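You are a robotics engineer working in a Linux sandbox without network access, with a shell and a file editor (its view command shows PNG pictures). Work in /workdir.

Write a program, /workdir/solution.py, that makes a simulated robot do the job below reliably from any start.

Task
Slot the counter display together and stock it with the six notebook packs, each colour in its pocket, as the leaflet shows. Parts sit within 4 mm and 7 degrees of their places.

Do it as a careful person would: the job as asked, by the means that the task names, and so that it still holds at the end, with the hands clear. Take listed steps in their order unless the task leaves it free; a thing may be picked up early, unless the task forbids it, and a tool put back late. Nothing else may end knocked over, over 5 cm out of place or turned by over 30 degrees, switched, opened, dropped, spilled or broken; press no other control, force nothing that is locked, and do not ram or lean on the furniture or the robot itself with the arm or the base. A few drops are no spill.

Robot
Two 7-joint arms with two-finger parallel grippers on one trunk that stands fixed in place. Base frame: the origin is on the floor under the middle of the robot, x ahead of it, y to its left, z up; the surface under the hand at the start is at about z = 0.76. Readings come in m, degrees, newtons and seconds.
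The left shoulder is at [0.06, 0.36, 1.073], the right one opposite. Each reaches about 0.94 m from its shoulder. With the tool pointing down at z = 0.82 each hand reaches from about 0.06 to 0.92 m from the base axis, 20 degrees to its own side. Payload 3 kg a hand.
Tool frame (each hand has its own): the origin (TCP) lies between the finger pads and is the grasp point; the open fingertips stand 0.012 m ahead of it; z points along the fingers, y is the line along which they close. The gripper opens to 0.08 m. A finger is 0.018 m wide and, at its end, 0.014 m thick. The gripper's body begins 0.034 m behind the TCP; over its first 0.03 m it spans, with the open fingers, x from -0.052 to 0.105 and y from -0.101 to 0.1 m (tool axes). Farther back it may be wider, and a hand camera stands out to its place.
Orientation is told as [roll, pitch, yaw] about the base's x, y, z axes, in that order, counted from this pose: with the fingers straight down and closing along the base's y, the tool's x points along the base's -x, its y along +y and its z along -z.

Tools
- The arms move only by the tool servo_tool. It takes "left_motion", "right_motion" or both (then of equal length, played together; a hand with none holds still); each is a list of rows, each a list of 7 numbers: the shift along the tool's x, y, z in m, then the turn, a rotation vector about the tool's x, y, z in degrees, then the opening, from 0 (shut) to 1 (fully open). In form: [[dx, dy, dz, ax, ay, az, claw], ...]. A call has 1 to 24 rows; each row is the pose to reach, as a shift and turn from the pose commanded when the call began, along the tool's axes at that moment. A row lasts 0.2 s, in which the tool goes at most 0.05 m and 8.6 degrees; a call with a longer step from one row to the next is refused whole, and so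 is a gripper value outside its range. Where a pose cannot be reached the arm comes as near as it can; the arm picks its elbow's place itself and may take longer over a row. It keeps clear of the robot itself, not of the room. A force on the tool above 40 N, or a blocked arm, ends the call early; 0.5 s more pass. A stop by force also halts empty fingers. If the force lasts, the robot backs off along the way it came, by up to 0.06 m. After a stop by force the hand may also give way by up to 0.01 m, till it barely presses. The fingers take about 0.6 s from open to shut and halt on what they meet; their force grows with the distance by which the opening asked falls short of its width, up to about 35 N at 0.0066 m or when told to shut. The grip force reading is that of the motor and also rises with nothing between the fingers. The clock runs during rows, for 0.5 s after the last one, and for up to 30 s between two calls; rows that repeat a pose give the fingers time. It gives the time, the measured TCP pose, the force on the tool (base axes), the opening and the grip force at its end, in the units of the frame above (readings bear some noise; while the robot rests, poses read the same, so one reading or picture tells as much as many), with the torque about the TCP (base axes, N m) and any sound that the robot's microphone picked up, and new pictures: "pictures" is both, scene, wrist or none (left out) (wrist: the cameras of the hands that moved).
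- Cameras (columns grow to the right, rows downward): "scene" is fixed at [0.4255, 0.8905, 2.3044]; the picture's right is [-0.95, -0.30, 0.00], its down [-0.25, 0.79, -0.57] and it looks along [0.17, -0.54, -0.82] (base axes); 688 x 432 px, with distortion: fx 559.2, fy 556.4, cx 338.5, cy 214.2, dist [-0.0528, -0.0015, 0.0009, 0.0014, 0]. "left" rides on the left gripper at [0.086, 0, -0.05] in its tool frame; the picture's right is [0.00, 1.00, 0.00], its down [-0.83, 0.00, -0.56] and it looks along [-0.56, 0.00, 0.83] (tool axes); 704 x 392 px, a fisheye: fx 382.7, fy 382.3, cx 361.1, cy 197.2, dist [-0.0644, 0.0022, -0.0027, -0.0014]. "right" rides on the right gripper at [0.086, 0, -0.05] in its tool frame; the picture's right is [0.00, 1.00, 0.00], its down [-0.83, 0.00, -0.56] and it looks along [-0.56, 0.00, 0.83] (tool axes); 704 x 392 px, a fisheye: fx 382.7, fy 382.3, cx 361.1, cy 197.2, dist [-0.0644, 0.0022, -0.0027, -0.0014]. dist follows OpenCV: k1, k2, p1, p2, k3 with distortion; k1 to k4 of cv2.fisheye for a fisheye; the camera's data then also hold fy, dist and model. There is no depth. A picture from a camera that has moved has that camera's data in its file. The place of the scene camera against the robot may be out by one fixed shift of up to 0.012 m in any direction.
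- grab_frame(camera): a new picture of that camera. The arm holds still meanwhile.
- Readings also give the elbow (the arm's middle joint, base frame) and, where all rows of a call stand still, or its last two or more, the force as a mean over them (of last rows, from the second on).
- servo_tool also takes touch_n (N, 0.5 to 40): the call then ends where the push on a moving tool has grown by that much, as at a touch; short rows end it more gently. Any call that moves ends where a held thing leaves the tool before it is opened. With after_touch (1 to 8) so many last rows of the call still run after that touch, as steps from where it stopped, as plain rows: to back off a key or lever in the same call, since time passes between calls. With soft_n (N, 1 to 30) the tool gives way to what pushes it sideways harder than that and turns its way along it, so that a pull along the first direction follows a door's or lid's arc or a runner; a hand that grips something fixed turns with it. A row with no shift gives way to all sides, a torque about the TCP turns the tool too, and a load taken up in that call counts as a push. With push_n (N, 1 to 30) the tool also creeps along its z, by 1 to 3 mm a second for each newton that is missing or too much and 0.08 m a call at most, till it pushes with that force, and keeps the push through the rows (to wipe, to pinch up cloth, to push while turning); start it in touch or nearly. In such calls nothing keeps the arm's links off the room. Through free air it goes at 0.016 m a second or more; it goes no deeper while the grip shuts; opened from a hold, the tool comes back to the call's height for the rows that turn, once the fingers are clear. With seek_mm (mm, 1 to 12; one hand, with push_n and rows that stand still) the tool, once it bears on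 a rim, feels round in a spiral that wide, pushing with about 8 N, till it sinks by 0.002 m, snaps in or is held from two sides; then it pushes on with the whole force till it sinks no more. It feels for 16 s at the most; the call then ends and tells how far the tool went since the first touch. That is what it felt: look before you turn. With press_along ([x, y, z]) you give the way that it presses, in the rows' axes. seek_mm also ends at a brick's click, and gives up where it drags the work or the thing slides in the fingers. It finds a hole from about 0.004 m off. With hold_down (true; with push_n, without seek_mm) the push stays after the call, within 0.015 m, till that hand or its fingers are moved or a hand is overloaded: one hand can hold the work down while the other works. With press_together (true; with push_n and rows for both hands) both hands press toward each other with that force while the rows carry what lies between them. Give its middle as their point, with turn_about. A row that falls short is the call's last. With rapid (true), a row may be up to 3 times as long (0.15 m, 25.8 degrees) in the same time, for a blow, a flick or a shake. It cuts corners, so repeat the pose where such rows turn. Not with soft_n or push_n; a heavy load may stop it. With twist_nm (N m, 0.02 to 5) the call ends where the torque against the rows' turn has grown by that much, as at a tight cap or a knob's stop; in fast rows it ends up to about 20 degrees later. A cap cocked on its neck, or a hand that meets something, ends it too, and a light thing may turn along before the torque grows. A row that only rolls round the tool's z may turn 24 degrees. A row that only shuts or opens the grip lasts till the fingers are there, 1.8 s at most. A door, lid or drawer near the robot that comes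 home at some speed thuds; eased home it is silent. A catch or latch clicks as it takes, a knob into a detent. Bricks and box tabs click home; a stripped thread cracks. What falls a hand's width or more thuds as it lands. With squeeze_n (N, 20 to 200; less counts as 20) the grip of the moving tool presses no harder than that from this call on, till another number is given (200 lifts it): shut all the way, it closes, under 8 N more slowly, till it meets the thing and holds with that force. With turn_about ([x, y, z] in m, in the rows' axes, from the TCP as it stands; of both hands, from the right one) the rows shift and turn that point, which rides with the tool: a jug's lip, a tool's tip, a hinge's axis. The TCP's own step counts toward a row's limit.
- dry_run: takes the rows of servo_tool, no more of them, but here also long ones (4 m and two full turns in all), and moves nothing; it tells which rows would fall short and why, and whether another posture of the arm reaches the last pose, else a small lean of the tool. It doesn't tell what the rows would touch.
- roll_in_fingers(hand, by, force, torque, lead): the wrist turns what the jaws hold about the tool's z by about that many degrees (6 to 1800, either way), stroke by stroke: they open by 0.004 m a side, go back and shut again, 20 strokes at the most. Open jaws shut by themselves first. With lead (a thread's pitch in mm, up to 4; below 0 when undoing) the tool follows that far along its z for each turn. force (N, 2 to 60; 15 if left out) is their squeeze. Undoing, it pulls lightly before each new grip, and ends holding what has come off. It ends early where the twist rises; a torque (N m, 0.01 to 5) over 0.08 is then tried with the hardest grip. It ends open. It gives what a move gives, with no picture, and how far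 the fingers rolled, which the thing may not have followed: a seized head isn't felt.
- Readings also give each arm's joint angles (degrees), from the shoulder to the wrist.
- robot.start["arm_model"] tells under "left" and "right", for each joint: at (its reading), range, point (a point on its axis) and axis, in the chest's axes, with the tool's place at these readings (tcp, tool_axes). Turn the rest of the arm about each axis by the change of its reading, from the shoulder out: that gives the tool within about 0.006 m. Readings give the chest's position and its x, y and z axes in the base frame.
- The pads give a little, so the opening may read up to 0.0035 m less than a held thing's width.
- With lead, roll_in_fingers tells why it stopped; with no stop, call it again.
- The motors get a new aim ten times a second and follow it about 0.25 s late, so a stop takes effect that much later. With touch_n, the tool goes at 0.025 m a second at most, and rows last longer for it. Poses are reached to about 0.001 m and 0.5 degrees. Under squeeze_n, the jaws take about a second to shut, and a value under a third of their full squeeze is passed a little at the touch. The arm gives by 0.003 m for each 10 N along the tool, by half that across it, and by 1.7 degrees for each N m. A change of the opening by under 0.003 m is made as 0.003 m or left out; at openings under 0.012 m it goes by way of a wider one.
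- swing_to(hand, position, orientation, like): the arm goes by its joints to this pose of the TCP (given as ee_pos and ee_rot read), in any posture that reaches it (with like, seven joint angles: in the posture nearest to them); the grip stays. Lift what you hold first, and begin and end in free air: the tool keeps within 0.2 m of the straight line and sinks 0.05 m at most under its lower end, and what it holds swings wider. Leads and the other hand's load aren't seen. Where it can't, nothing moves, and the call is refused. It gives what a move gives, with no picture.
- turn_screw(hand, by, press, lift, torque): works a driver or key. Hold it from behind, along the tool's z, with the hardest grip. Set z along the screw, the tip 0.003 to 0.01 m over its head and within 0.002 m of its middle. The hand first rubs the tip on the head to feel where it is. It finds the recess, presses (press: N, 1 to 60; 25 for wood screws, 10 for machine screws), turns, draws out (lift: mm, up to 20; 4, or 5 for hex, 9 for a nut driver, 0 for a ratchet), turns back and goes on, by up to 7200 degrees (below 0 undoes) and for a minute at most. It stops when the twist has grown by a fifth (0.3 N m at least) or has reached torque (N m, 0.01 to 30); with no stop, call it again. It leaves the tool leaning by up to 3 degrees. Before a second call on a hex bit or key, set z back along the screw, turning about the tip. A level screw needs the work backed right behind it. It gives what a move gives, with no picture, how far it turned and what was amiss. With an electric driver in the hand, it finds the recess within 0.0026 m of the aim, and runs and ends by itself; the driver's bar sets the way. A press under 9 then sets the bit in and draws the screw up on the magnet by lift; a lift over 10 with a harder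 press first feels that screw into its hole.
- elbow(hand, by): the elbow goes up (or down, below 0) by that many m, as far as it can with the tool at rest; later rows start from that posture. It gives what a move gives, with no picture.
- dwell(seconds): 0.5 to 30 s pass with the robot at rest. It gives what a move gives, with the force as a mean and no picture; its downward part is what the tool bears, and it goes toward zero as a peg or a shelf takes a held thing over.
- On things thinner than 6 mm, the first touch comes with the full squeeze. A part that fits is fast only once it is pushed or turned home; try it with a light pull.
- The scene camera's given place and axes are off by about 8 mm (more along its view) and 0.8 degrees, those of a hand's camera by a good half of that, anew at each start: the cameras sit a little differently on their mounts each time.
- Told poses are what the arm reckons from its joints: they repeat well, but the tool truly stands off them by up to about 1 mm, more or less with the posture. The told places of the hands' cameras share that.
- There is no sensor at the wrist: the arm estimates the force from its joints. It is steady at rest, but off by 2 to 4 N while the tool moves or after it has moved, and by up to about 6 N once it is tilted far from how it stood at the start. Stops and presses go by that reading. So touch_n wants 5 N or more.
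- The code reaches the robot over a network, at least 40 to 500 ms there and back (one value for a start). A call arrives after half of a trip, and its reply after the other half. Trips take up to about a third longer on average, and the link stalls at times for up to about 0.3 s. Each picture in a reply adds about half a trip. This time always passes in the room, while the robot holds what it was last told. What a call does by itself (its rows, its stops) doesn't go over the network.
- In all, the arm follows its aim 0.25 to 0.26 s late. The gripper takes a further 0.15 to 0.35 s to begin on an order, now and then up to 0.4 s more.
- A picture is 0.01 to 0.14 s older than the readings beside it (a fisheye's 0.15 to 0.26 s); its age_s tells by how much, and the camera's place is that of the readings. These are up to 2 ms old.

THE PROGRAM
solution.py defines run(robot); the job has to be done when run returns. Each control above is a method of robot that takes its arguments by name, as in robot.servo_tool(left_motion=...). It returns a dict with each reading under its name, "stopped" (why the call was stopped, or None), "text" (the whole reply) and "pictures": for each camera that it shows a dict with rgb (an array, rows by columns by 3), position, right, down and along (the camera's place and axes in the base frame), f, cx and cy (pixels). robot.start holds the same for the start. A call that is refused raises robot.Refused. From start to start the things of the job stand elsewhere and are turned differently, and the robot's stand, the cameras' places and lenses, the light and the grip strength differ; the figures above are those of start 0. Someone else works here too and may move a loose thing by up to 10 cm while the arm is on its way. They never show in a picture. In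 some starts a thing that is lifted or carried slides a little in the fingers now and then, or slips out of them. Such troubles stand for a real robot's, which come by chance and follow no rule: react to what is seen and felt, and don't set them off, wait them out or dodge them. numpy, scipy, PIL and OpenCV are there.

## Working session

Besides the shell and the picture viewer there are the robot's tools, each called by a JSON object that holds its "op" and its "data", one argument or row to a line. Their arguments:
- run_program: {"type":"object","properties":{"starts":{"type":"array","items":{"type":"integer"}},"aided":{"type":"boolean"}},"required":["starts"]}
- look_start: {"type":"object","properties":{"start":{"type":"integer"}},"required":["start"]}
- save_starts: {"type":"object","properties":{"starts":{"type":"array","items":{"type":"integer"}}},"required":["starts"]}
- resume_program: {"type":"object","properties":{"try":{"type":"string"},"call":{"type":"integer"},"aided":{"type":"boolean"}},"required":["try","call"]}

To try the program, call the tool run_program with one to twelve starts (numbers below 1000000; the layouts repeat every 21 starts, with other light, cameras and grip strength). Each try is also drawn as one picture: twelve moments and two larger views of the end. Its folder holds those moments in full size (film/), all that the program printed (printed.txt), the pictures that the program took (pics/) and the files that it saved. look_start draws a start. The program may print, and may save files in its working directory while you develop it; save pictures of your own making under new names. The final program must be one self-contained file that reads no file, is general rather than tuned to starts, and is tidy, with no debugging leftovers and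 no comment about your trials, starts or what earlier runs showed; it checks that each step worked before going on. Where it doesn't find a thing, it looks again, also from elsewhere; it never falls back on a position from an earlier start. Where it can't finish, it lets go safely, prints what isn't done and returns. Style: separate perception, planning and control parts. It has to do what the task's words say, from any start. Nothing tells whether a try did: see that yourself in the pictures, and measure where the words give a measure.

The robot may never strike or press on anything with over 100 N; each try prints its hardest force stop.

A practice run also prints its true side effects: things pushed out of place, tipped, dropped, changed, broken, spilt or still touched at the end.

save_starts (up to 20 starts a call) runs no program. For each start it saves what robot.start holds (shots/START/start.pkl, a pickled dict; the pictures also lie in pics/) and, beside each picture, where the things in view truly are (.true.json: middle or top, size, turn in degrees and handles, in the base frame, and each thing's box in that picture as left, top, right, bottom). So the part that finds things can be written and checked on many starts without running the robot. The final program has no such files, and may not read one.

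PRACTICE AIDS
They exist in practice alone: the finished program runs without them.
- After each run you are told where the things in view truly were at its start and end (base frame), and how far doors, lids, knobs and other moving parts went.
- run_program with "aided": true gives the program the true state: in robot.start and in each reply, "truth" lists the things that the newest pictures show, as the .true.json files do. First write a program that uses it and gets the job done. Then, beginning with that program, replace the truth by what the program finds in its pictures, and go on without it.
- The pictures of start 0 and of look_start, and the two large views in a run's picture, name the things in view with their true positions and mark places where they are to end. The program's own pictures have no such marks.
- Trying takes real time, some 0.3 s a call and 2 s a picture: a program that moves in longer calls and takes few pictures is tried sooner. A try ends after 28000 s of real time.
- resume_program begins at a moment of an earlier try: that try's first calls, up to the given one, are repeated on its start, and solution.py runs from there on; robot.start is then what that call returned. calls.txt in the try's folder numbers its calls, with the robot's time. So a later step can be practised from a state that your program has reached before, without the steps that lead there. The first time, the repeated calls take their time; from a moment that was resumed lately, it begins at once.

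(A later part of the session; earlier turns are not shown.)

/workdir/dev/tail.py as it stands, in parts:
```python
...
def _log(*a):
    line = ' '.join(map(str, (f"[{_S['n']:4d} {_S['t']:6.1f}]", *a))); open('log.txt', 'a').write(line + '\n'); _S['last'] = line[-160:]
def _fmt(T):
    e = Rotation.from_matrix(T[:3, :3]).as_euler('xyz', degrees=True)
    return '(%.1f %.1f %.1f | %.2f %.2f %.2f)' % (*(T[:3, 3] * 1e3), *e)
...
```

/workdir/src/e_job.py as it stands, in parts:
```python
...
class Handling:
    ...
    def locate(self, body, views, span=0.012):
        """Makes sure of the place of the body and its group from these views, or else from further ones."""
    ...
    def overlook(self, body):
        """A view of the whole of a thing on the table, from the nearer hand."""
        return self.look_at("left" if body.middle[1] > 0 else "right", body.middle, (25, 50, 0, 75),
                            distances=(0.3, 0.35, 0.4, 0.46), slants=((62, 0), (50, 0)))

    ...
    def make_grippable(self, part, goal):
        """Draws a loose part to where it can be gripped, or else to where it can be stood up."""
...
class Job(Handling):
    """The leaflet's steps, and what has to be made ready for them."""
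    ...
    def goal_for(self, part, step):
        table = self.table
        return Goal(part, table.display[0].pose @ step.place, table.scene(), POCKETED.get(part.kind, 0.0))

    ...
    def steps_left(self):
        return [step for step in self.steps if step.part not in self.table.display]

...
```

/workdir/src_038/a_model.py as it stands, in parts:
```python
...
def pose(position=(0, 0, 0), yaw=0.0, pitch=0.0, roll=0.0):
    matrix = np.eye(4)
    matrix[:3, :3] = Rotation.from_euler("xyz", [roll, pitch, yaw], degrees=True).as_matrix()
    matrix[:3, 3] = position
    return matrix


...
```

```bash
cd /workdir; cat dev/x_roll3.py; echo ------; cat dev/x_drop.py; echo ------; cat dev/lib.py; echo -----; cat /tmp/pp.out
```

```text
def _work(s):
    t, arms = s.table, s.arms
    part = t.lost.pop(); t.loose.append([part]); part.pose = pose((0.5432, -0.3468, 0.775), -45.18, 0, 90)
    hand = 'right'
    def frame(side=1):
        up = part.pose[:3, 1] * np.sign(part.pose[2, 1]); out = side * part.pose[:3, 0]
        f = pose(part.middle * (1, 1, 0) + TABLE_Z * EZ); f[:3, :3] = np.transpose([out, np.cross(up, out), up]); return f
    def see(tag):
        b = part.pose
        arms.straight(hand, raised(arms.aim[hand], 0.06), 0.015)
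        s.locate(part, [s.overlook(part)], 0.03)
        _log('RESULT', tag, _d(b, part.pose), _fmt(part.pose))
    def fy(f, pos, yaws=(0, 180)):
        return next(p for p in (f @ tool_pose(pos, y) for y in yaws) if reaches(hand, p))
    for test in _CFG['tests']:
        f = frame()
        if test in ('shut', 'open'):
            tool = fy(f, (0, 0 if test == 'shut' else -0.05, 0.03 + FINGER_TIP), (180, 0))
            s.look_from(hand, raised(tool, 0.05))
            if test == 'shut': arms.set_opening(hand, 0)
            arms.straight(hand, raised(tool, 0.008)); s.lower(hand, 0.016, 6)
            p = raised(arms.tool(hand), -0.004)
            for k in range(3):
                arms.follow({hand: [pose(-f[:3, 0] * 0.007 * (k + j / 4)) @ p for j in range(1, 5)]}); _log('  F', arms.force(hand) @ f[:3, :3])
            see(test)
        if test == 'corner':
            sgn = np.sign(f[:3, 1] @ part.pose[:3, 2])
            tool = fy(f, (-0.05 + 0.02, sgn * (0.0735 - 0.02), 0.004 + FINGER_TIP), (-45 * sgn, 180 - 45 * sgn))
            s.look_from(hand, raised(tool, 0.06))
            arms.probe(hand, np.outer(cautious_steps(0.06, [0.033]), -EZ))
            arms.set_opening(hand, 0, 24); _log('  width', arms.opening(hand)); arms.picture(hand)
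            arms.follow({hand: [raised(arms.aim[hand], 0.005 * k) for k in range(1, 7)]}); _log('  width', arms.opening(hand)); arms.picture(hand)
            arms.follow({hand: [raised(arms.aim[hand], -0.005 * k) for k in range(1, 6)]})
            arms.set_opening(hand, 0.08)
            see(test)
Job.work = _work
------

_rng = np.random.default_rng(_CFG.get('seed', 0))
_ins = Job.insert
def _drop_insert(s, hand, place):
    i = 20 - len(s.steps_left())
    if i in _CFG['drops']:
        _CFG['drops'].remove(i)
        hold = s.held[hand]; part = hold.part
        for _ in range(3000):
            p = pose((_rng.uniform(.45, .8), _rng.uniform(-.45, .5), TABLE_Z + _CFG.get('dropz', 0.07)), _rng.uniform(0, 360), _rng.uniform(-25, 25), _rng.choice([-1, 1]) * _rng.uniform(12, 30))
            tool = p @ hold.grip
            if reaches(hand, tool) and room_for(part, raised(p, -0.07), s.table.scene(), 0.1)[0] > _CFG.get('droproom', 0.05) and clearance(s.movers(hand), tool, [TABLE, *s.table.scene()])[0] > 0.03: break
        s.go(hand, tool)
        _log('TESTDROP', part.name, _fmt(p))
        r = s.arms.robot
        r.servo_tool(**{hand + '_motion': [[0, 0, 0, 0, 0, 0, 1]] * 5})
        r.servo_tool(**{hand + '_motion': [[0, 0, -0.03 * k, 0, 0, 0, 1] for k in (1, 2)] + [[0, 0, -0.06, 0, 0, 0, s.arms.claw[hand]]] * 5})
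        s.arms.state = r.servo_tool(**{hand + '_motion': [[0, 0, 0, 0, 0, 0, s.arms.claw[hand]]]})
        s.arms.aim[hand] = s.arms.tool(hand)
        s.arms.follow({hand: [s.arms.aim[hand]]})
    return _ins(s, hand, place)
Job.insert = _drop_insert
------
import sys, pickle, time, glob
import numpy as np
np.set_printoptions(precision=4,suppress=True,linewidth=200)
src="".join(open(f).read() for f in sorted(glob.glob("/workdir/src/[a-e]*_*.py")))
exec(compile(src,'solution','exec'))
def mkview(p,mount=np.eye(4)):
    T=np.eye(4); T[:3,3],T[:3,:3]=p['ee']; far=pose((0,0,5))
    h=p['hand']; o='left' if h=='right' else 'right'
    return View(p,h,mount,{h:T,o:far},{h:p['width'],o:0.08})
def overlay(view,bodies,scene,sc=2,crop=None,match=True):
    im=cv2.resize(np.ascontiguousarray(view.rgb[:,:,::-1]),None,fx=sc,fy=sc,interpolation=cv2.INTER_CUBIC)
    for l in outlines([view],bodies,scene,2000):
        px=view.project(l.points); ok=l.borne_out()
        for (u,v),o in zip(px,ok):
            cv2.circle(im,(int(((u+.5)*sc-.5)*16),int(((v+.5)*sc-.5)*16)),14,(0,255,0) if o else (255,0,255),-1,cv2.LINE_AA,4)
    return np.ascontiguousarray(im[::-1,::-1])
def mosaic(ims,nc,fn='/workdir/v/a.png'):
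    ims=list(ims)
    while len(ims)%nc: ims.append(ims[0]*0)
    cv2.imwrite(fn,np.vstack([np.hstack(ims[i:i+nc]) for i in range(0,len(ims),nc)]))
def at(kind,contents,place):
    g=loaded(kind,contents); place_bodies(g,place); return g
import json, os
_CAM=np.eye(4); _CAM[:3,:3]=np.array([[0,1,0],[-0.829,0,-0.559],[-0.559,0,0.829]]).T; _CAM[:3,3]=[0.086,0,-0.05]; _CAM=rigid(_CAM)
class _U(pickle.Unpickler):
    def persistent_load(s,i): return SHAPES[i[1:]] if i[0]=='S' else None if i=='R' else globals()[i[1:]]
def rundir(run): return sorted(glob.glob(f'/workdir/runs/{run}*'))[0]
def load_state(run,call):
    fs=sorted(glob.glob(rundir(run)+'/state_*.pkl')); f=[x for x in fs if int(os.path.basename(x)[6:10])<=call][-1]
    return _U(open(f,'rb')).load()
def picfile(run,call):
    d=rundir(run)
    files=sorted((f for f in glob.glob(d+'/pics/*.png') if not os.path.basename(f).startswith('000_')),key=lambda f:int(os.path.basename(f).split('_')[0]))
    grabs=[int(l.split()[0]) for l in open(d+'/calls.txt') if 'grab_frame' in l]
    n=min(len(files),len(grabs))
    return files[-n:][int(np.argmin([abs(g-call) for g in grabs[-n:]]))]
def view_of(run,call,mounts,width=0.08):
    f=picfile(run,call); p=json.load(open(f[:-4]+'.json')); p['rgb']=cv2.imread(f)[:,:,::-1].copy()
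    h='left' if 'left' in os.path.basename(f) else 'right'; T=np.eye(4); T[:3,:3]=np.array([p['right'],p['down'],p['along']]).T; T[:3,3]=p['position']
    return View(p,h,mounts[h],{h:rigid(T)@inverse(_CAM),OTHER[h]:pose((0,0,5))},{h:width,OTHER[h]:0.08})
def fmt(T):
    e=Rotation.from_matrix(T[:3,:3]).as_euler('xyz',degrees=True); return '(%.1f %.1f %.1f | %.2f %.2f %.2f)'%(*(T[:3,3]*1e3),*e)
def dd(a,b):
    s=pose_step(inverse(a)@b); return '(%.2f %.2f %.2f | %.2f %.2f %.2f)'%(*(s[:3]*1e3),*s[3:])
def grabs(run,a,b): return [int(l.split()[0]) for l in open(rundir(run)+'/calls.txt') if 'grab_frame' in l and a<int(l.split()[0])<=b]
def stages(run): return [(int(os.path.basename(f)[6:10]),os.path.basename(f)[11:-4]) for f in sorted(glob.glob(rundir(run)+'/state_*.pkl'))]
-----
0 [ 0.53 -0.05] tr:r0d40 lr:l0d24 dr20 turn50/16 tr:r0d40 turn69/0 turn14/0 turn0/55 P P S75/0[ lr:l0d13 b1:l0d13 ] P priceb:l-68d13 b2:l-68d13 b3:l-68d40 b4:l-35d40 S75/0[ H:l0d40 ] lr:l0d24 v101 lr:l0d24 v101 tr:r0d40 v117 tr:r0d40 v117 k1:r12d36 k2:r-12d36p15u v7 k3:r0d18 k4:r24d36 v8 k5:r0d36 v8 k6:r0d36 v8 post:r-7d40p18uc-2.3 post:r-7d40p18uc-2.4 H:l0d40 | 560 21s
1 [ 0.5156 -0.0587] lr:r0d13 lr:l0d13 dr20 P P S95/0[ lr:l0d13 b1:l0d13 ] P priceb:l-68d13 b2:l-68d13 b3:l-68d40 b4:l-35d40 S95/0[ H:l0d40 ] lr:l0d24 v101 lr:r0d13 v90 tr:r0d40 v117 tr:r0d40 v117 k1:r34d36 k2:r0d36 k3:r0d18 k4:r0d36 v8 k5:r0d36 v8 k6:r0d36 v8 S40/9[ post:r-7d40p36uc-0.1 ] post:r-7d40p24uc-2.1 post:r-7d40p24uc-2.1 H:l0d40 | 501 13s
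2 [ 0.53 -0.06] tr:r0d40 tr:r0d40 lr:l0d13 dr20 turn-73/19 tr:r0d40 tr:r0d40 turn-26/0 turn-73/0 turn-3/55 P P S65/0[ lr:l0d13 b1:l0d13 ] P priceb:l-68d13 b2:l-68d13 b3:l-68d40 b4:l-35d40 S65/0[ H:l0d40 ] lr:l0d24 v101 lr:l0d24 v101 tr:r0d40 v117 tr:r0d40 v117 k1:r0d36 k2:r-34d36 k3:r0d36 v8 k4:r0d36 v8 k5:r0d36 v8 k6:r0d36 v8 post:r-7d40p12uc-2.4 post:r-7d40p18uc-2.4 H:l0d40 | 585 24s
3 [ 0.5157 -0.0659] tr:r0d40 lr:r0d24 dr20 P P S75/0[ b1:l0d13 ] P priceb:l-68d13 b2:l-68d13 b3:l-68d40 b4:l-35d40 S75/0[ H:l0d40 ] lr:l0d24 v101 lr:r0d24 v101 tr:r0d40 v117 tr:r0d40 v117 k1:r0d18 k2:r34d36 k3:r12d36 v8 k4:r0d36 v8 k5:r0d36 v8 k6:r0d36 v8 S40/20[ post:r-7d40p24dc0.5 ] post:r-7d40p18uc-2.4 post:r-7d40p18uc-2.3 H:l0d40 | 489 13s
4 [0.5167 0.0289] tr:r0d40 lr:l0d13 dl20 P P S85/0[ lr:l0d13 b1:l0d13 ] P priceb:l-68d13 b2:l-68d13 b3:l-68d40 b4:l-35d40 S85/0[ H:l0d40 ] lr:l0d24 v101 lr:l0d24 v101 tr:r0d40 v117 tr:r30d40 v117 k1:r24d36 k2:r12d36 k3:r0d36 v8 k4:r34d36p30d v11 k5:r0d36 v8 k6:r0d36 v8 post:r-7d40p12uc-2.3 post:r-7d40p12uc-2.5 H:l0d40 | 488 13s
5 [ 0.53 -0.  ] tr:l0d40 lr:l0d13 dr11 NUDGE40 dr20 turn-88/17 tr:l0d40 turn0/55 P P S75/0[ tr:l0d40 b1:l0d13 ] P priceb:l-68d13 b2:l-68d13 b3:l-68d40 b4:l-35d40 S75/0[ H:l0d40 ] lr:l0d24 v101 lr:l0d24 v101 tr:l0d40 v117 tr:r0d40 v117 k1:r12d36 k2:r-12d36p15u v7 k3:r0d18 k4:r34d36 v8 k5:r0d36 v8 k6:r0d36 v8 post:r-7d40p18uc-2.2 post:r-7d40p18uc-2.3 H:l0d40 | 539 17s
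6 [ 0.53 -0.1 ] tr:r0d40 lr:l30d24 lr:l0d24 dr20 turn27/18 turn0/55 P P S75/0[ tr:l0d40 b1:l0d13 ] P priceb:l-68d13 b2:l-68d13 b3:l-68d40 b4:l-35d40 S75/0[ H:l0d40 ] lr:l0d24 v101 lr:l30d24 v101 tr:r0d40 v117 tr:r0d40 v117 k1:r0d18 k2:r-12d18p15u k3:r0d36 v8 k4:r12d36 v8 k5:r0d36 v8 k6:r0d36 v8 post:r-7d40p12uc-2.4 post:r-7d40p24uc-2.1 H:l0d40 | 526 16s
7 [ 0.53 -0.06] tr:r0d40 lr:r0d13 lr:r0d24p20u dr20 turn-12/17 turn0/55 P P P b1:l-68d13 b2:l-68d13 b3:l-68d40 S55/0[ lr:l0d24 H:l0d40 ] b4:l-35d40 S55/0[ H:l0d40 ] lr:l0d24 v101 lr:r0d13 v90 tr:r-15d40 v117 tr:r0d40 v117 k1:r0d18 k2:r0d36 k3:r12d36 v8 S40/0[ k6:r0d36 ] k4:r0d36 v8 S40/0[ purple:r0d36 ] k5:r0d36 v8 purple:r0d36 v8 post:r-7d40p24uc-2.1 post:r-7d40p30uc-1.4 H:l0d40 | 558 17s
8 [ 0.516 -0.021] lr:l0d24 lr:r0d24 dr20 P P S85/0[ dl11 NUDGE40 lr:l0d24 b1:l0d13 ] P priceb:l-68d13 b2:l-68d13 b3:l-68d40 b4:l-35d40 S85/0[ H:l0d40 ] lr:l0d24 v101 lr:l-30d13p20d v92 tr:r0d40 v117 tr:r0d40 v117 k1:r0d36 k2:r0d36 k3:r0d18 k4:r0d36 v8 k5:r0d36 v8 k6:r0d36 v8 post:r-7d40p30uc-1.7 post:r-7d40p30uc-1.8 H:l0d40 | 498 13s
9 [ 0.53 -0.06] tr:r0d40 lr:r0d24 dr20 turn-12/17 turn0/55 P P S85/0[ lr:l0d24 b1:l0d13 ] P priceb:l-68d13 b2:l-68d13 b3:l-68d40 b4:l-35d40 S85/0[ H:l0d40 ] lr:r0d24 v101 lr:l0d24 v101 tr:r0d40 v117 tr:r0d40 v117 k1:r0d18 k2:r0d18 k3:r24d36 v8 k4:r0d36 v8 k5:r0d36 v8 k6:r0d36 v8 post:r-7d40p24uc-2.0 post:r-7d40p36uc-0.2 H:l0d40 | 521 15s
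10 [0.53 0.07] tr:r0d40 lr:l0d24 dl20 turn-14/18 turn0/55 P P S85/0[ lr:l15d13 b1:l0d13 ] P priceb:l-68d13 b2:l-68d13 b3:l-68d40 b4:l-35d40 S85/0[ H:l0d40 ] lr:l0d24 v101 lr:l0d24 v101 tr:r0d40 v117 tr:r0d40 v117 k1:r0d18 k2:r12d36 k3:r24d36 v8 k4:r0d36 v8 k5:r0d36 v8 k6:r0d36 v8 post:r-7d40p24uc-1.8 post:r-7d40p24uc-2.0 H:l0d40 | 520 15s
11 [ 0.53 -0.09] tr:r0d40 lr:l0d24 lr:l0d24 dl11 NUDGE60 tr:r30d40 dr20 turn93/20 tr:r0d40 turn67/0 turn17/0 turn0/55 P P S85/0[ lr:l0d24 lr:l0d24 b1:l0d13 ] P priceb:l-68d13 b2:l-68d13 b3:l-68d40 b4:l-35d40 S85/0[ H:l0d40 ] lr:l0d24 v101 lr:l0d24 v101 tr:r0d40 v117 tr:r0d40 v117 k1:r0d36 k2:r-24d18p30uc1.9 v5 k3:r0d36 v8 k4:r0d36 v8 k5:r0d36 v8 k6:r0d36 v8 post:r-7d40p12dc-0.4 post:r-7d40p24dc-0.0 H:l0d40 | 603 25s
12 [0.53 0.03] tr:r0d40 lr:l0d24 lr:l0d24 dl20 turn10/19 tr:r0d40 turn0/55 P P S85/0[ lr:l0d24 b1:l0d13 ] P priceb:l-68d13 b2:l-68d13 b3:l-68d40 b4:l-35d40 S85/0[ H:l0d40 ] lr:l0d24 v101 lr:l0d24 v101 tr:r0d40 v117 tr:r0d40 v117 k1:r12d36 k2:r0d36 k3:r0d36 v8 k4:r0d36 v8 k5:r0d36 v8 k6:r0d36 v8 S40/20[ post:r-7d40p36dc1.9 ] post:r-7d40p24uc-1.9 post:r-7d40p24uc-2.0 H:l0d40 | 550 18s
13 [0.517  0.0405] tr:l0d40 lr:r0d24 lr:l0d13 dl20 P P P b1:l-68d13 b2:l-68d13 b3:l-68d40 S55/0[ lr:l0d13 H:l0d40 ] b4:l-35d40 S55/0[ H:l0d40 ] lr:l0d24 v101 lr:r0d24 v101 tr:l-30d26 v103 tr:r-15d13p20u v92 k1:r0d18 k2:r0d18 k3:r0d36 v8 k4:r0d36 v8 k5:r0d36 v8 k6:r0d36 v8 S40/20[ post:r-7d40p30uc-1.2 ] post:r-7d40p24uc-1.9 post:r-7d40p24uc-2.1 H:l0d40 | 514 14s
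14 [0.53 0.05] tr:l0d40 lr:r0d24 lr:r0d24 dr11 NUDGE80 dl20 turn-13/19 tr:l0d40 turn0/55 P P S75/0[ tr:l0d40 b1:l0d13 ] P priceb:l-68d13 b2:l-68d13 b3:l-68d40 b4:l-35d40 S75/0[ H:l0d40 ] lr:r0d24 v101 lr:r0d24 v101 tr:l0d40 v117 tr:r-30d40p20d v119 k1:r0d18 k2:r0d27p15u k3:r0d36 v8 k4:r0d36 v8 k5:r0d36 v8 k6:r0d36 v8 post:r-7d40p12uc-2.2 post:r-7d40p18uc-2.3 H:l0d40 | 550 19s
15 [ 0.5174 -0.0809] tr:r0d40 lr:l0d24 lr:r0d13p20u dr20 P P S75/0[ lr:l0d24 b1:l0d13 ] P priceb:l-68d13 b2:l-68d13 b3:l-68d40 b4:l-35d40 S75/0[ H:l0d40 ] lr:l0d24 v101 lr:r15d24 v101 tr:r15d40 v117 tr:r0d40 v117 k1:r0d18 k2:r0d36 k3:r24d36 v8 k4:r0d36 v8 k5:r0d36 v8 k6:r0d36 v8 post:r-7d40p24uc-2.1 post:r-7d40p30dc0.6 H:l0d40 | 503 13s
16 [ 0.53 -0.07] tr:r0d40 lr:l0d13 lr:r0d24 dr20 turn6/18 tr:r0d40 turn0/55 P P S95/0[ lr:l0d13 b1:l0d13 ] P priceb:l-68d13 b2:l-68d13 b3:l-68d40 b4:l-35d40 S95/0[ H:l0d40 ] lr:l0d24 v101 lr:l0d24 v101 tr:r0d40 v117 tr:r0d40 v117 k1:r0d36 k2:r0d36 k3:r0d36 v8 k4:r0d36 v8 k5:r0d36 v8 k6:r0d36 v8 post:r-7d40p18dc-0.3 post:r-7d40p30dc0.6 H:l0d40 | 543 18s
17 [0.53 0.05] lr:r0d24 dl20 turn-59/16 tr:l0d40 turn0/55 P P S75/0[ lr:l0d13 b1:l0d13 ] P priceb:l-68d13 b2:l-68d13 b3:l-68d40 b4:l-35d40 S75/0[ H:l0d40 ] lr:r0d24 v101 lr:l0d13 v90 tr:l0d40 v117 tr:r0d40 v117 k1:r0d18 k2:r24d36 k3:r0d36 v8 k4:r0d36 v8 k5:r0d36 v8 k6:r0d36 v8 post:r-7d40p30uc-1.6 post:r-7d40p36uc0.1 H:l0d40 | 517 16s
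18 [0.5134 0.0278] lr:l0d24 lr:r0d24 dl11 NUDGE110 tr:l30d40p20u dl20 P P P b1:l-68d13 b2:l-68d13 b3:l-68d40 S35/0[ tr:l0d40 dl11 NUDGE40 H:l0d40 ] b4:l-35d40 S35/0[ H:l0d40 ] lr:r-30d13 v90 lr:l-30d13 v90 tr:l0d40 v117 tr:r0d40 v117 k1:r0d18 k2:r0d36 k3:r0d18 k4:r0d36 v8 k5:r0d36 v8 k6:r0d36 v8 S40/0[ TWIST post:r-7d40p54uc3.2 TWIST ] S0/20[ post:r-7d40p30dc0.9 ] post:r-7d40p30uc-1.6 post:r-7d40p36dc1.7 H:l0d40 | 546 15s
19 [ 0.5152 -0.0995] tr:r0d40 lr:l0d24 lr:l0d24 dr20 P P S95/0[ lr:l0d24 lr:l0d24 b1:l0d13 ] P priceb:l-68d13 b2:l-68d13 b3:l-68d40 b4:l-35d40 S95/0[ H:l0d40 ] lr:l0d24 v101 lr:l0d24 v101 tr:r-15d40 v117 tr:r30d40 v117 k1:r0d18 k2:r0d36 k3:r34d36 v8 k4:r24d36 v8 k5:r0d36 v8 k6:r0d36 v8 post:r-7d40p18uc-2.3 post:r-7d40p24uc-2.1 H:l0d40 | 516 13s

real	2m46.850s
user	5m28.509s
sys	0m0.284s
```

```bash
cd /workdir; cat build.py; cat dev/tail.py; cat dev/L.sh; cat dev/ev.sh; cat dev/pic.py
```

```text
#!/usr/bin/env python3
"""build.py final | build.py [key=value ...] [state=runs/.../state_xxx.pkl]"""
import sys, glob, base64, zlib, re
src = ''.join(open(f).read() for f in sorted(glob.glob('/workdir/src/[a-e]*_*.py')))
if sys.argv[1:] != ['final']:
    cfg = {}; exp = ''
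    for a in sys.argv[1:]:
        k, v = a.split('=')
        if k == 'state':
            cfg['state'] = base64.b64encode(zlib.compress(open(v, 'rb').read())).decode()
            cfg['call'] = int(re.search(r'state_(\d+)', v).group(1)); cfg['skip'] = re.search(r'state_\d+_(survey|bring_plinth|calibrate|fit|lost)', v).group(1).replace('lost', 'fit'); print('resume at call', cfg['call'])
        elif k == 'exp': exp = open(v).read()
        else: cfg[k] = eval(v)
    src += open('/workdir/dev/tail.py').read().replace('__HOOKS__', open('/workdir/dev/hooks.py').read()).replace('__CFG__', repr(cfg)) + exp
compile(src, 'solution.py', 'exec')
open('/workdir/solution.py', 'w').write(src)
print(len(src.splitlines()), 'lines')


# ---------------- DEV TAIL ----------------
import pickle as _pk, base64 as _b64, time as _tm, traceback as _tb, zlib as _zl
np.set_printoptions(precision=4, suppress=True, linewidth=220)
_CFG = __CFG__
_S = dict(n=0, t=0.0, truth={}, job=None, k=0, shots={})
def _log(*a):
    line = ' '.join(map(str, (f"[{_S['n']:4d} {_S['t']:6.1f}]", *a))); open('log.txt', 'a').write(line + '\n'); _S['last'] = line[-160:]
def _fmt(T):
    e = Rotation.from_matrix(T[:3, :3]).as_euler('xyz', degrees=True)
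    return '(%.1f %.1f %.1f | %.2f %.2f %.2f)' % (*(T[:3, 3] * 1e3), *e)
def _d(a, b):
    s = pose_step(inverse(a) @ b)
    return '(%.2f %.2f %.2f | %.2f %.2f %.2f)' % (*(s[:3] * 1e3), *s[3:])
class _Robot:
    def __init__(s, r): s.r = r; s.start = r.start; s.Refused = r.Refused; _S['t'] = r.start['time_s']
    def __getattr__(s, name):
        f = getattr(s.r, name)
        def g(**kw):
            _S['n'] += 1
            out = f(**kw); _S['t'] = out.get('time_s', _S['t'])
            if out.get('truth'): _S['truth'] = out['truth']
            if name != 'grab_frame':
                hs = [h for h in HANDS if h + '_motion' in kw or kw.get('hand') == h]
                snd = [l for l in out.get('text', '').split('\n') if 'sound' in l.lower() or 'heard' in l.lower() or 'fell short' in l.lower()]
                if 'push_n' in kw and _CFG.get('pushtext'): _log(out['text'][:400])
                if out.get('stopped') or snd or 'push_n' in kw or _CFG.get('verbose') or 'touch_n' in kw:
                    _log('   .', name, {k: v for k, v in kw.items() if 'motion' not in k}, 'STOP ' + str(out['stopped']).replace('the force on the tool changed by as much as was asked', 'touch').replace('stopped in ', '').replace("; the commanded pose now lies on the row's line, as far along as the tool got", '')[:_CFG.get('stoplen', 60)] if out.get('stopped') else '', *snd,
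                         *[f"{h[0]} {np.array(out[h + '_ee_pos'])} F{out[h + '_contact_force']} w{out[h + '_gripper_width']}" for h in hs])
            return out
        return g
def _overlay(view, bodies, scene, sc=1.5):
    im = cv2.resize(np.ascontiguousarray(view.rgb[:, :, ::-1]), None, fx=sc, fy=sc, interpolation=cv2.INTER_CUBIC)
    for l in outlines([view], bodies, scene, 300):
        for (u, v), o in zip(view.project(l.points), l.borne_out()):
            cv2.circle(im, (int(((u + .5) * sc - .5) * 16), int(((v + .5) * sc - .5) * 16)), 14, (0, 255, 0) if o else (255, 0, 255), -1, cv2.LINE_AA, 4)
    return np.ascontiguousarray(im[::-1, ::-1])
def _save(tag, views, bodies, scene, force=False):
    if not (_CFG.get('overlays') or force): return
    ims = [_overlay(v, bodies, scene, 1.5 if len(views) < 3 else 1) for v in views[:8]]
    nc = 1 if len(ims) < 3 else 2
    while len(ims) % nc: ims.append(ims[0] * 0)
    _S['k'] += 1
    cv2.imwrite(f"o{_S['n']:04d}_{_S['k']:03d}_{tag.replace(' ', '_')}.jpg", np.vstack([np.hstack(ims[i:i + nc]) for i in range(0, len(ims), nc)]))
def _wrap(cls, name, before=None, after=None):
    f = getattr(cls, name)
    def g(self, *a, **k):
        ctx = before(self, *a, **k) if before else None
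        r = f(self, *a, **k)
        if after: after(self, ctx, r, *a, **k)
        return r
    setattr(cls, name, g)
__HOOKS__
class _P(_pk.Pickler):
    def persistent_id(s, o):
        if isinstance(o, Shape): return 'S' + next((k for k, v in SHAPES.items() if v is o), 'post')
        if isinstance(o, _Robot): return 'R'
        if isinstance(o, type) and o.__name__ in globals() and globals()[o.__name__] is o and o.__module__ == __name__: return 'C' + o.__name__
        return None
    def reducer_override(s, o):
        if type(o).__module__ == __name__ and not isinstance(o, (type, Shape, _Robot)) and hasattr(o, '__dict__'):
            import copyreg
            return copyreg._reconstructor, (type(o), object, None), {k: v for k, v in o.__dict__.items() if k != 'state'}
        return NotImplemented
class _U(_pk.Unpickler):
    def persistent_load(s, i): return SHAPES[i[1:]] if i[0] == 'S' else _S['robot'] if i == 'R' else globals()[i[1:]]
def _dump(job, tag):
    with open(f"state_{_S['n']:04d}_{tag.replace(' ', '_')}.pkl", 'wb') as f: _P(f).dump(job)
_run = run
def run(robot):
    import io
    _S['robot'] = robot = _Robot(robot)
    if _CFG.get('state'):
        job = _U(io.BytesIO(_zl.decompress(_b64.b64decode(_CFG['state'])))).load()
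        for b in [*job.table.scene(), *job.table.lost, *(g.part for g in job.held.values())]: b.__dict__.setdefault('reversible', b.kind == 'post' or 'riser' in b.kind); b.__dict__.setdefault('misses', 0)
        job.arms.state = robot.start; _S['n'] = _CFG['call']
        def init(self, robot): self.__dict__.update(job.__dict__)
        Job.__init__ = init
    t = _tm.process_time()
    try: _run(robot)
    except _Done: _log('DEV STOP')
    except Exception: _log('EXC', '\n'.join(l for l in _tb.format_exc().split('\n') if ('File' in l and not l.endswith(' in g')) or l[:1] not in ' ')[-700:])
    print(_S.get('last', ''))
    _log('end; cpu %.0f' % (_tm.process_time() - t))
    if _CFG.get('shots'): _pk.dump(_S['shots'], open('shots.pkl', 'wb'))
# usage: L.sh RUN START from to [width]
awk -v a=$3 -v b=$4 '{n=substr($0,2,4)+0} n>=a && n<=b' /workdir/runs/$1_start$2/log.txt | sed 's/  */ /g; s/servo_tool //; s/touch_n/t/; s/(the readings are from after the stop)//' | cut -c1-${5:-200}
# usage: ev.sh RUNPREFIX [width]  -> notable events of each start
for d in /workdir/runs/$1_*; do echo "## $(basename $d)"; grep -E "RECOVER|SLIP|FAIL|EXC|Error|Trouble:|limit|again|False|nudge|end;|DEV|GAVE|LOST|FOUND" $d/log.txt | sed 's/  */ /g; s/servo_tool //; s/the commanded pose is now the measured one//' | cut -c1-${2:-170}; done
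"""pic.py RUN out.png call [call ...]  -> montage of the pictures that these grab_frame calls took (wrist pictures turned upright)"""
import sys, glob, os, cv2, numpy as np
run, out, calls = sys.argv[1], sys.argv[2], [int(c) for c in sys.argv[3:]]
d = glob.glob(f'/workdir/runs/{run}*')[0]
files = sorted((f for f in glob.glob(d + '/pics/*.png') if not os.path.basename(f).startswith('000_')), key=lambda f: int(os.path.basename(f).split('_')[0]))
grabs = [int(l.split()[0]) for l in open(d + '/calls.txt') if 'grab_frame' in l]
n = min(len(files), len(grabs)); files, grabs = files[-n:], grabs[-n:]
ims = []
for c in calls:
    i = int(np.argmin([abs(g - c) for g in grabs])); im = cv2.imread(files[i]); print(grabs[i], files[i])
    if 'scene' not in files[i]: im = np.ascontiguousarray(im[::-1, ::-1])
    ims.append(cv2.resize(im, (704, 392)))
nc = 1 if len(ims) == 1 else 2
while len(ims) % nc: ims.append(ims[0] * 0)
cv2.imwrite(out, np.vstack([np.hstack(ims[i:i + nc]) for i in range(0, len(ims), nc)]))
```

```bash
cd /workdir; cat > dev/x_pinch.py <<'EOF'

def _work(s):
    t, arms = s.table, s.arms
    part = t.lost.pop(); t.loose.append([part]); part.pose = pose((0.5432, -0.3468, 0.775), -45.18, 0, 90)
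    step = s.steps_left()[0]
    _log('step', step.name, part.name)
    s.locate(part, [s.overlook(part)], 0.02)
    s.make_grippable(part, s.goal_for(part, step))
    _log('RESULT', _fmt(part.pose))
Job.work = _work
EOF
python build.py goon=1 verbose=1 state=runs/042_start13/state_0042_lost.pkl exp=dev/x_pinch.py
```

```text
resume at call 42
3182 lines
```

{"op": "resume_program", "data": {
  "try": "042_start13",
  "call": 42
}}

```text
start 13: the program ran to its end; ended at 428 s after 140 calls; force stops 2, the hardest at 40 N; side effects: none; picture: runs/048_start13/film.png
truly, at the start (base frame, m): display plinth middle [0.747, 0.031, 0.773], turned -91.0 degrees; stepped side panel middle [0.753, 0.398, 0.842], turned -87.0 degrees; stepped side panel middle [0.793, 0.4, 0.842], turned -87.0 degrees; stepped side panel middle [0.832, 0.402, 0.842], turned -87.0 degrees; price board middle [0.593, 0.38, 0.788], turned -87.0 degrees; low cross board middle [0.673, 0.385, 0.803], turned -87.0 degrees; high cross board middle [0.713, 0.387, 0.818], turned -87.0 degrees; tall cross board middle [0.873, 0.395, 0.833], turned -87.0 degrees; low riser middle [0.566, 0.045, 0.775], turned 84.0 degrees; low riser middle [0.511, 0.157, 0.775], turned 20.0 degrees; tall riser middle [0.54, -0.163, 0.79], turned -40.0 degrees; tall riser middle [0.474, 0.071, 0.79], turned 14.0 degrees; blue notebook pack middle [0.724, -0.351, 0.839], turned -81.0 degrees; orange notebook pack middle [0.764, -0.214, 0.839], turned -81.0 degrees; red notebook pack middle [0.645, -0.232, 0.839], turned -81.0 degrees; green notebook pack middle [0.783, -0.342, 0.839], turned -81.0 degrees
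truly, at the end (base frame, m): display plinth middle [0.747, 0.031, 0.773], turned -91.0 degrees; stepped side panel middle [0.753, 0.398, 0.842], turned -87.0 degrees; stepped side panel middle [0.793, 0.4, 0.842], turned -87.0 degrees; stepped side panel middle [0.832, 0.402, 0.842], turned -87.0 degrees; price board middle [0.593, 0.38, 0.788], turned -87.0 degrees; low cross board middle [0.673, 0.385, 0.803], turned -87.0 degrees; high cross board middle [0.713, 0.387, 0.818], turned -87.0 degrees; tall cross board middle [0.873, 0.395, 0.833], turned -87.0 degrees; low riser middle [0.566, 0.045, 0.775], turned 84.0 degrees; low riser middle [0.511, 0.157, 0.775], turned 20.0 degrees; tall riser middle [0.54, -0.163, 0.79], turned -40.0 degrees; tall riser middle [0.474, 0.071, 0.79], turned 14.0 degrees; blue notebook pack middle [0.724, -0.351, 0.839], turned -81.0 degrees; orange notebook pack middle [0.764, -0.214, 0.839], turned -81.0 degrees; red notebook pack middle [0.493, -0.398, 0.775], turned -44.0 degrees; green notebook pack middle [0.783, -0.342, 0.839], turned -81.0 degrees
solution.py:3065: UserWarning: Gimbal lock detected. Setting third angle to zero since it is not possible to uniquely determine all angles.
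  ctx = before(self, *a, **k) if before else None
The display is built and stocked.
[ 182  428.3]    . servo_tool {}  r [ 0.3796 -0.5703  1.0609] F[1.5, -0.9, -0.4] w0.08
```

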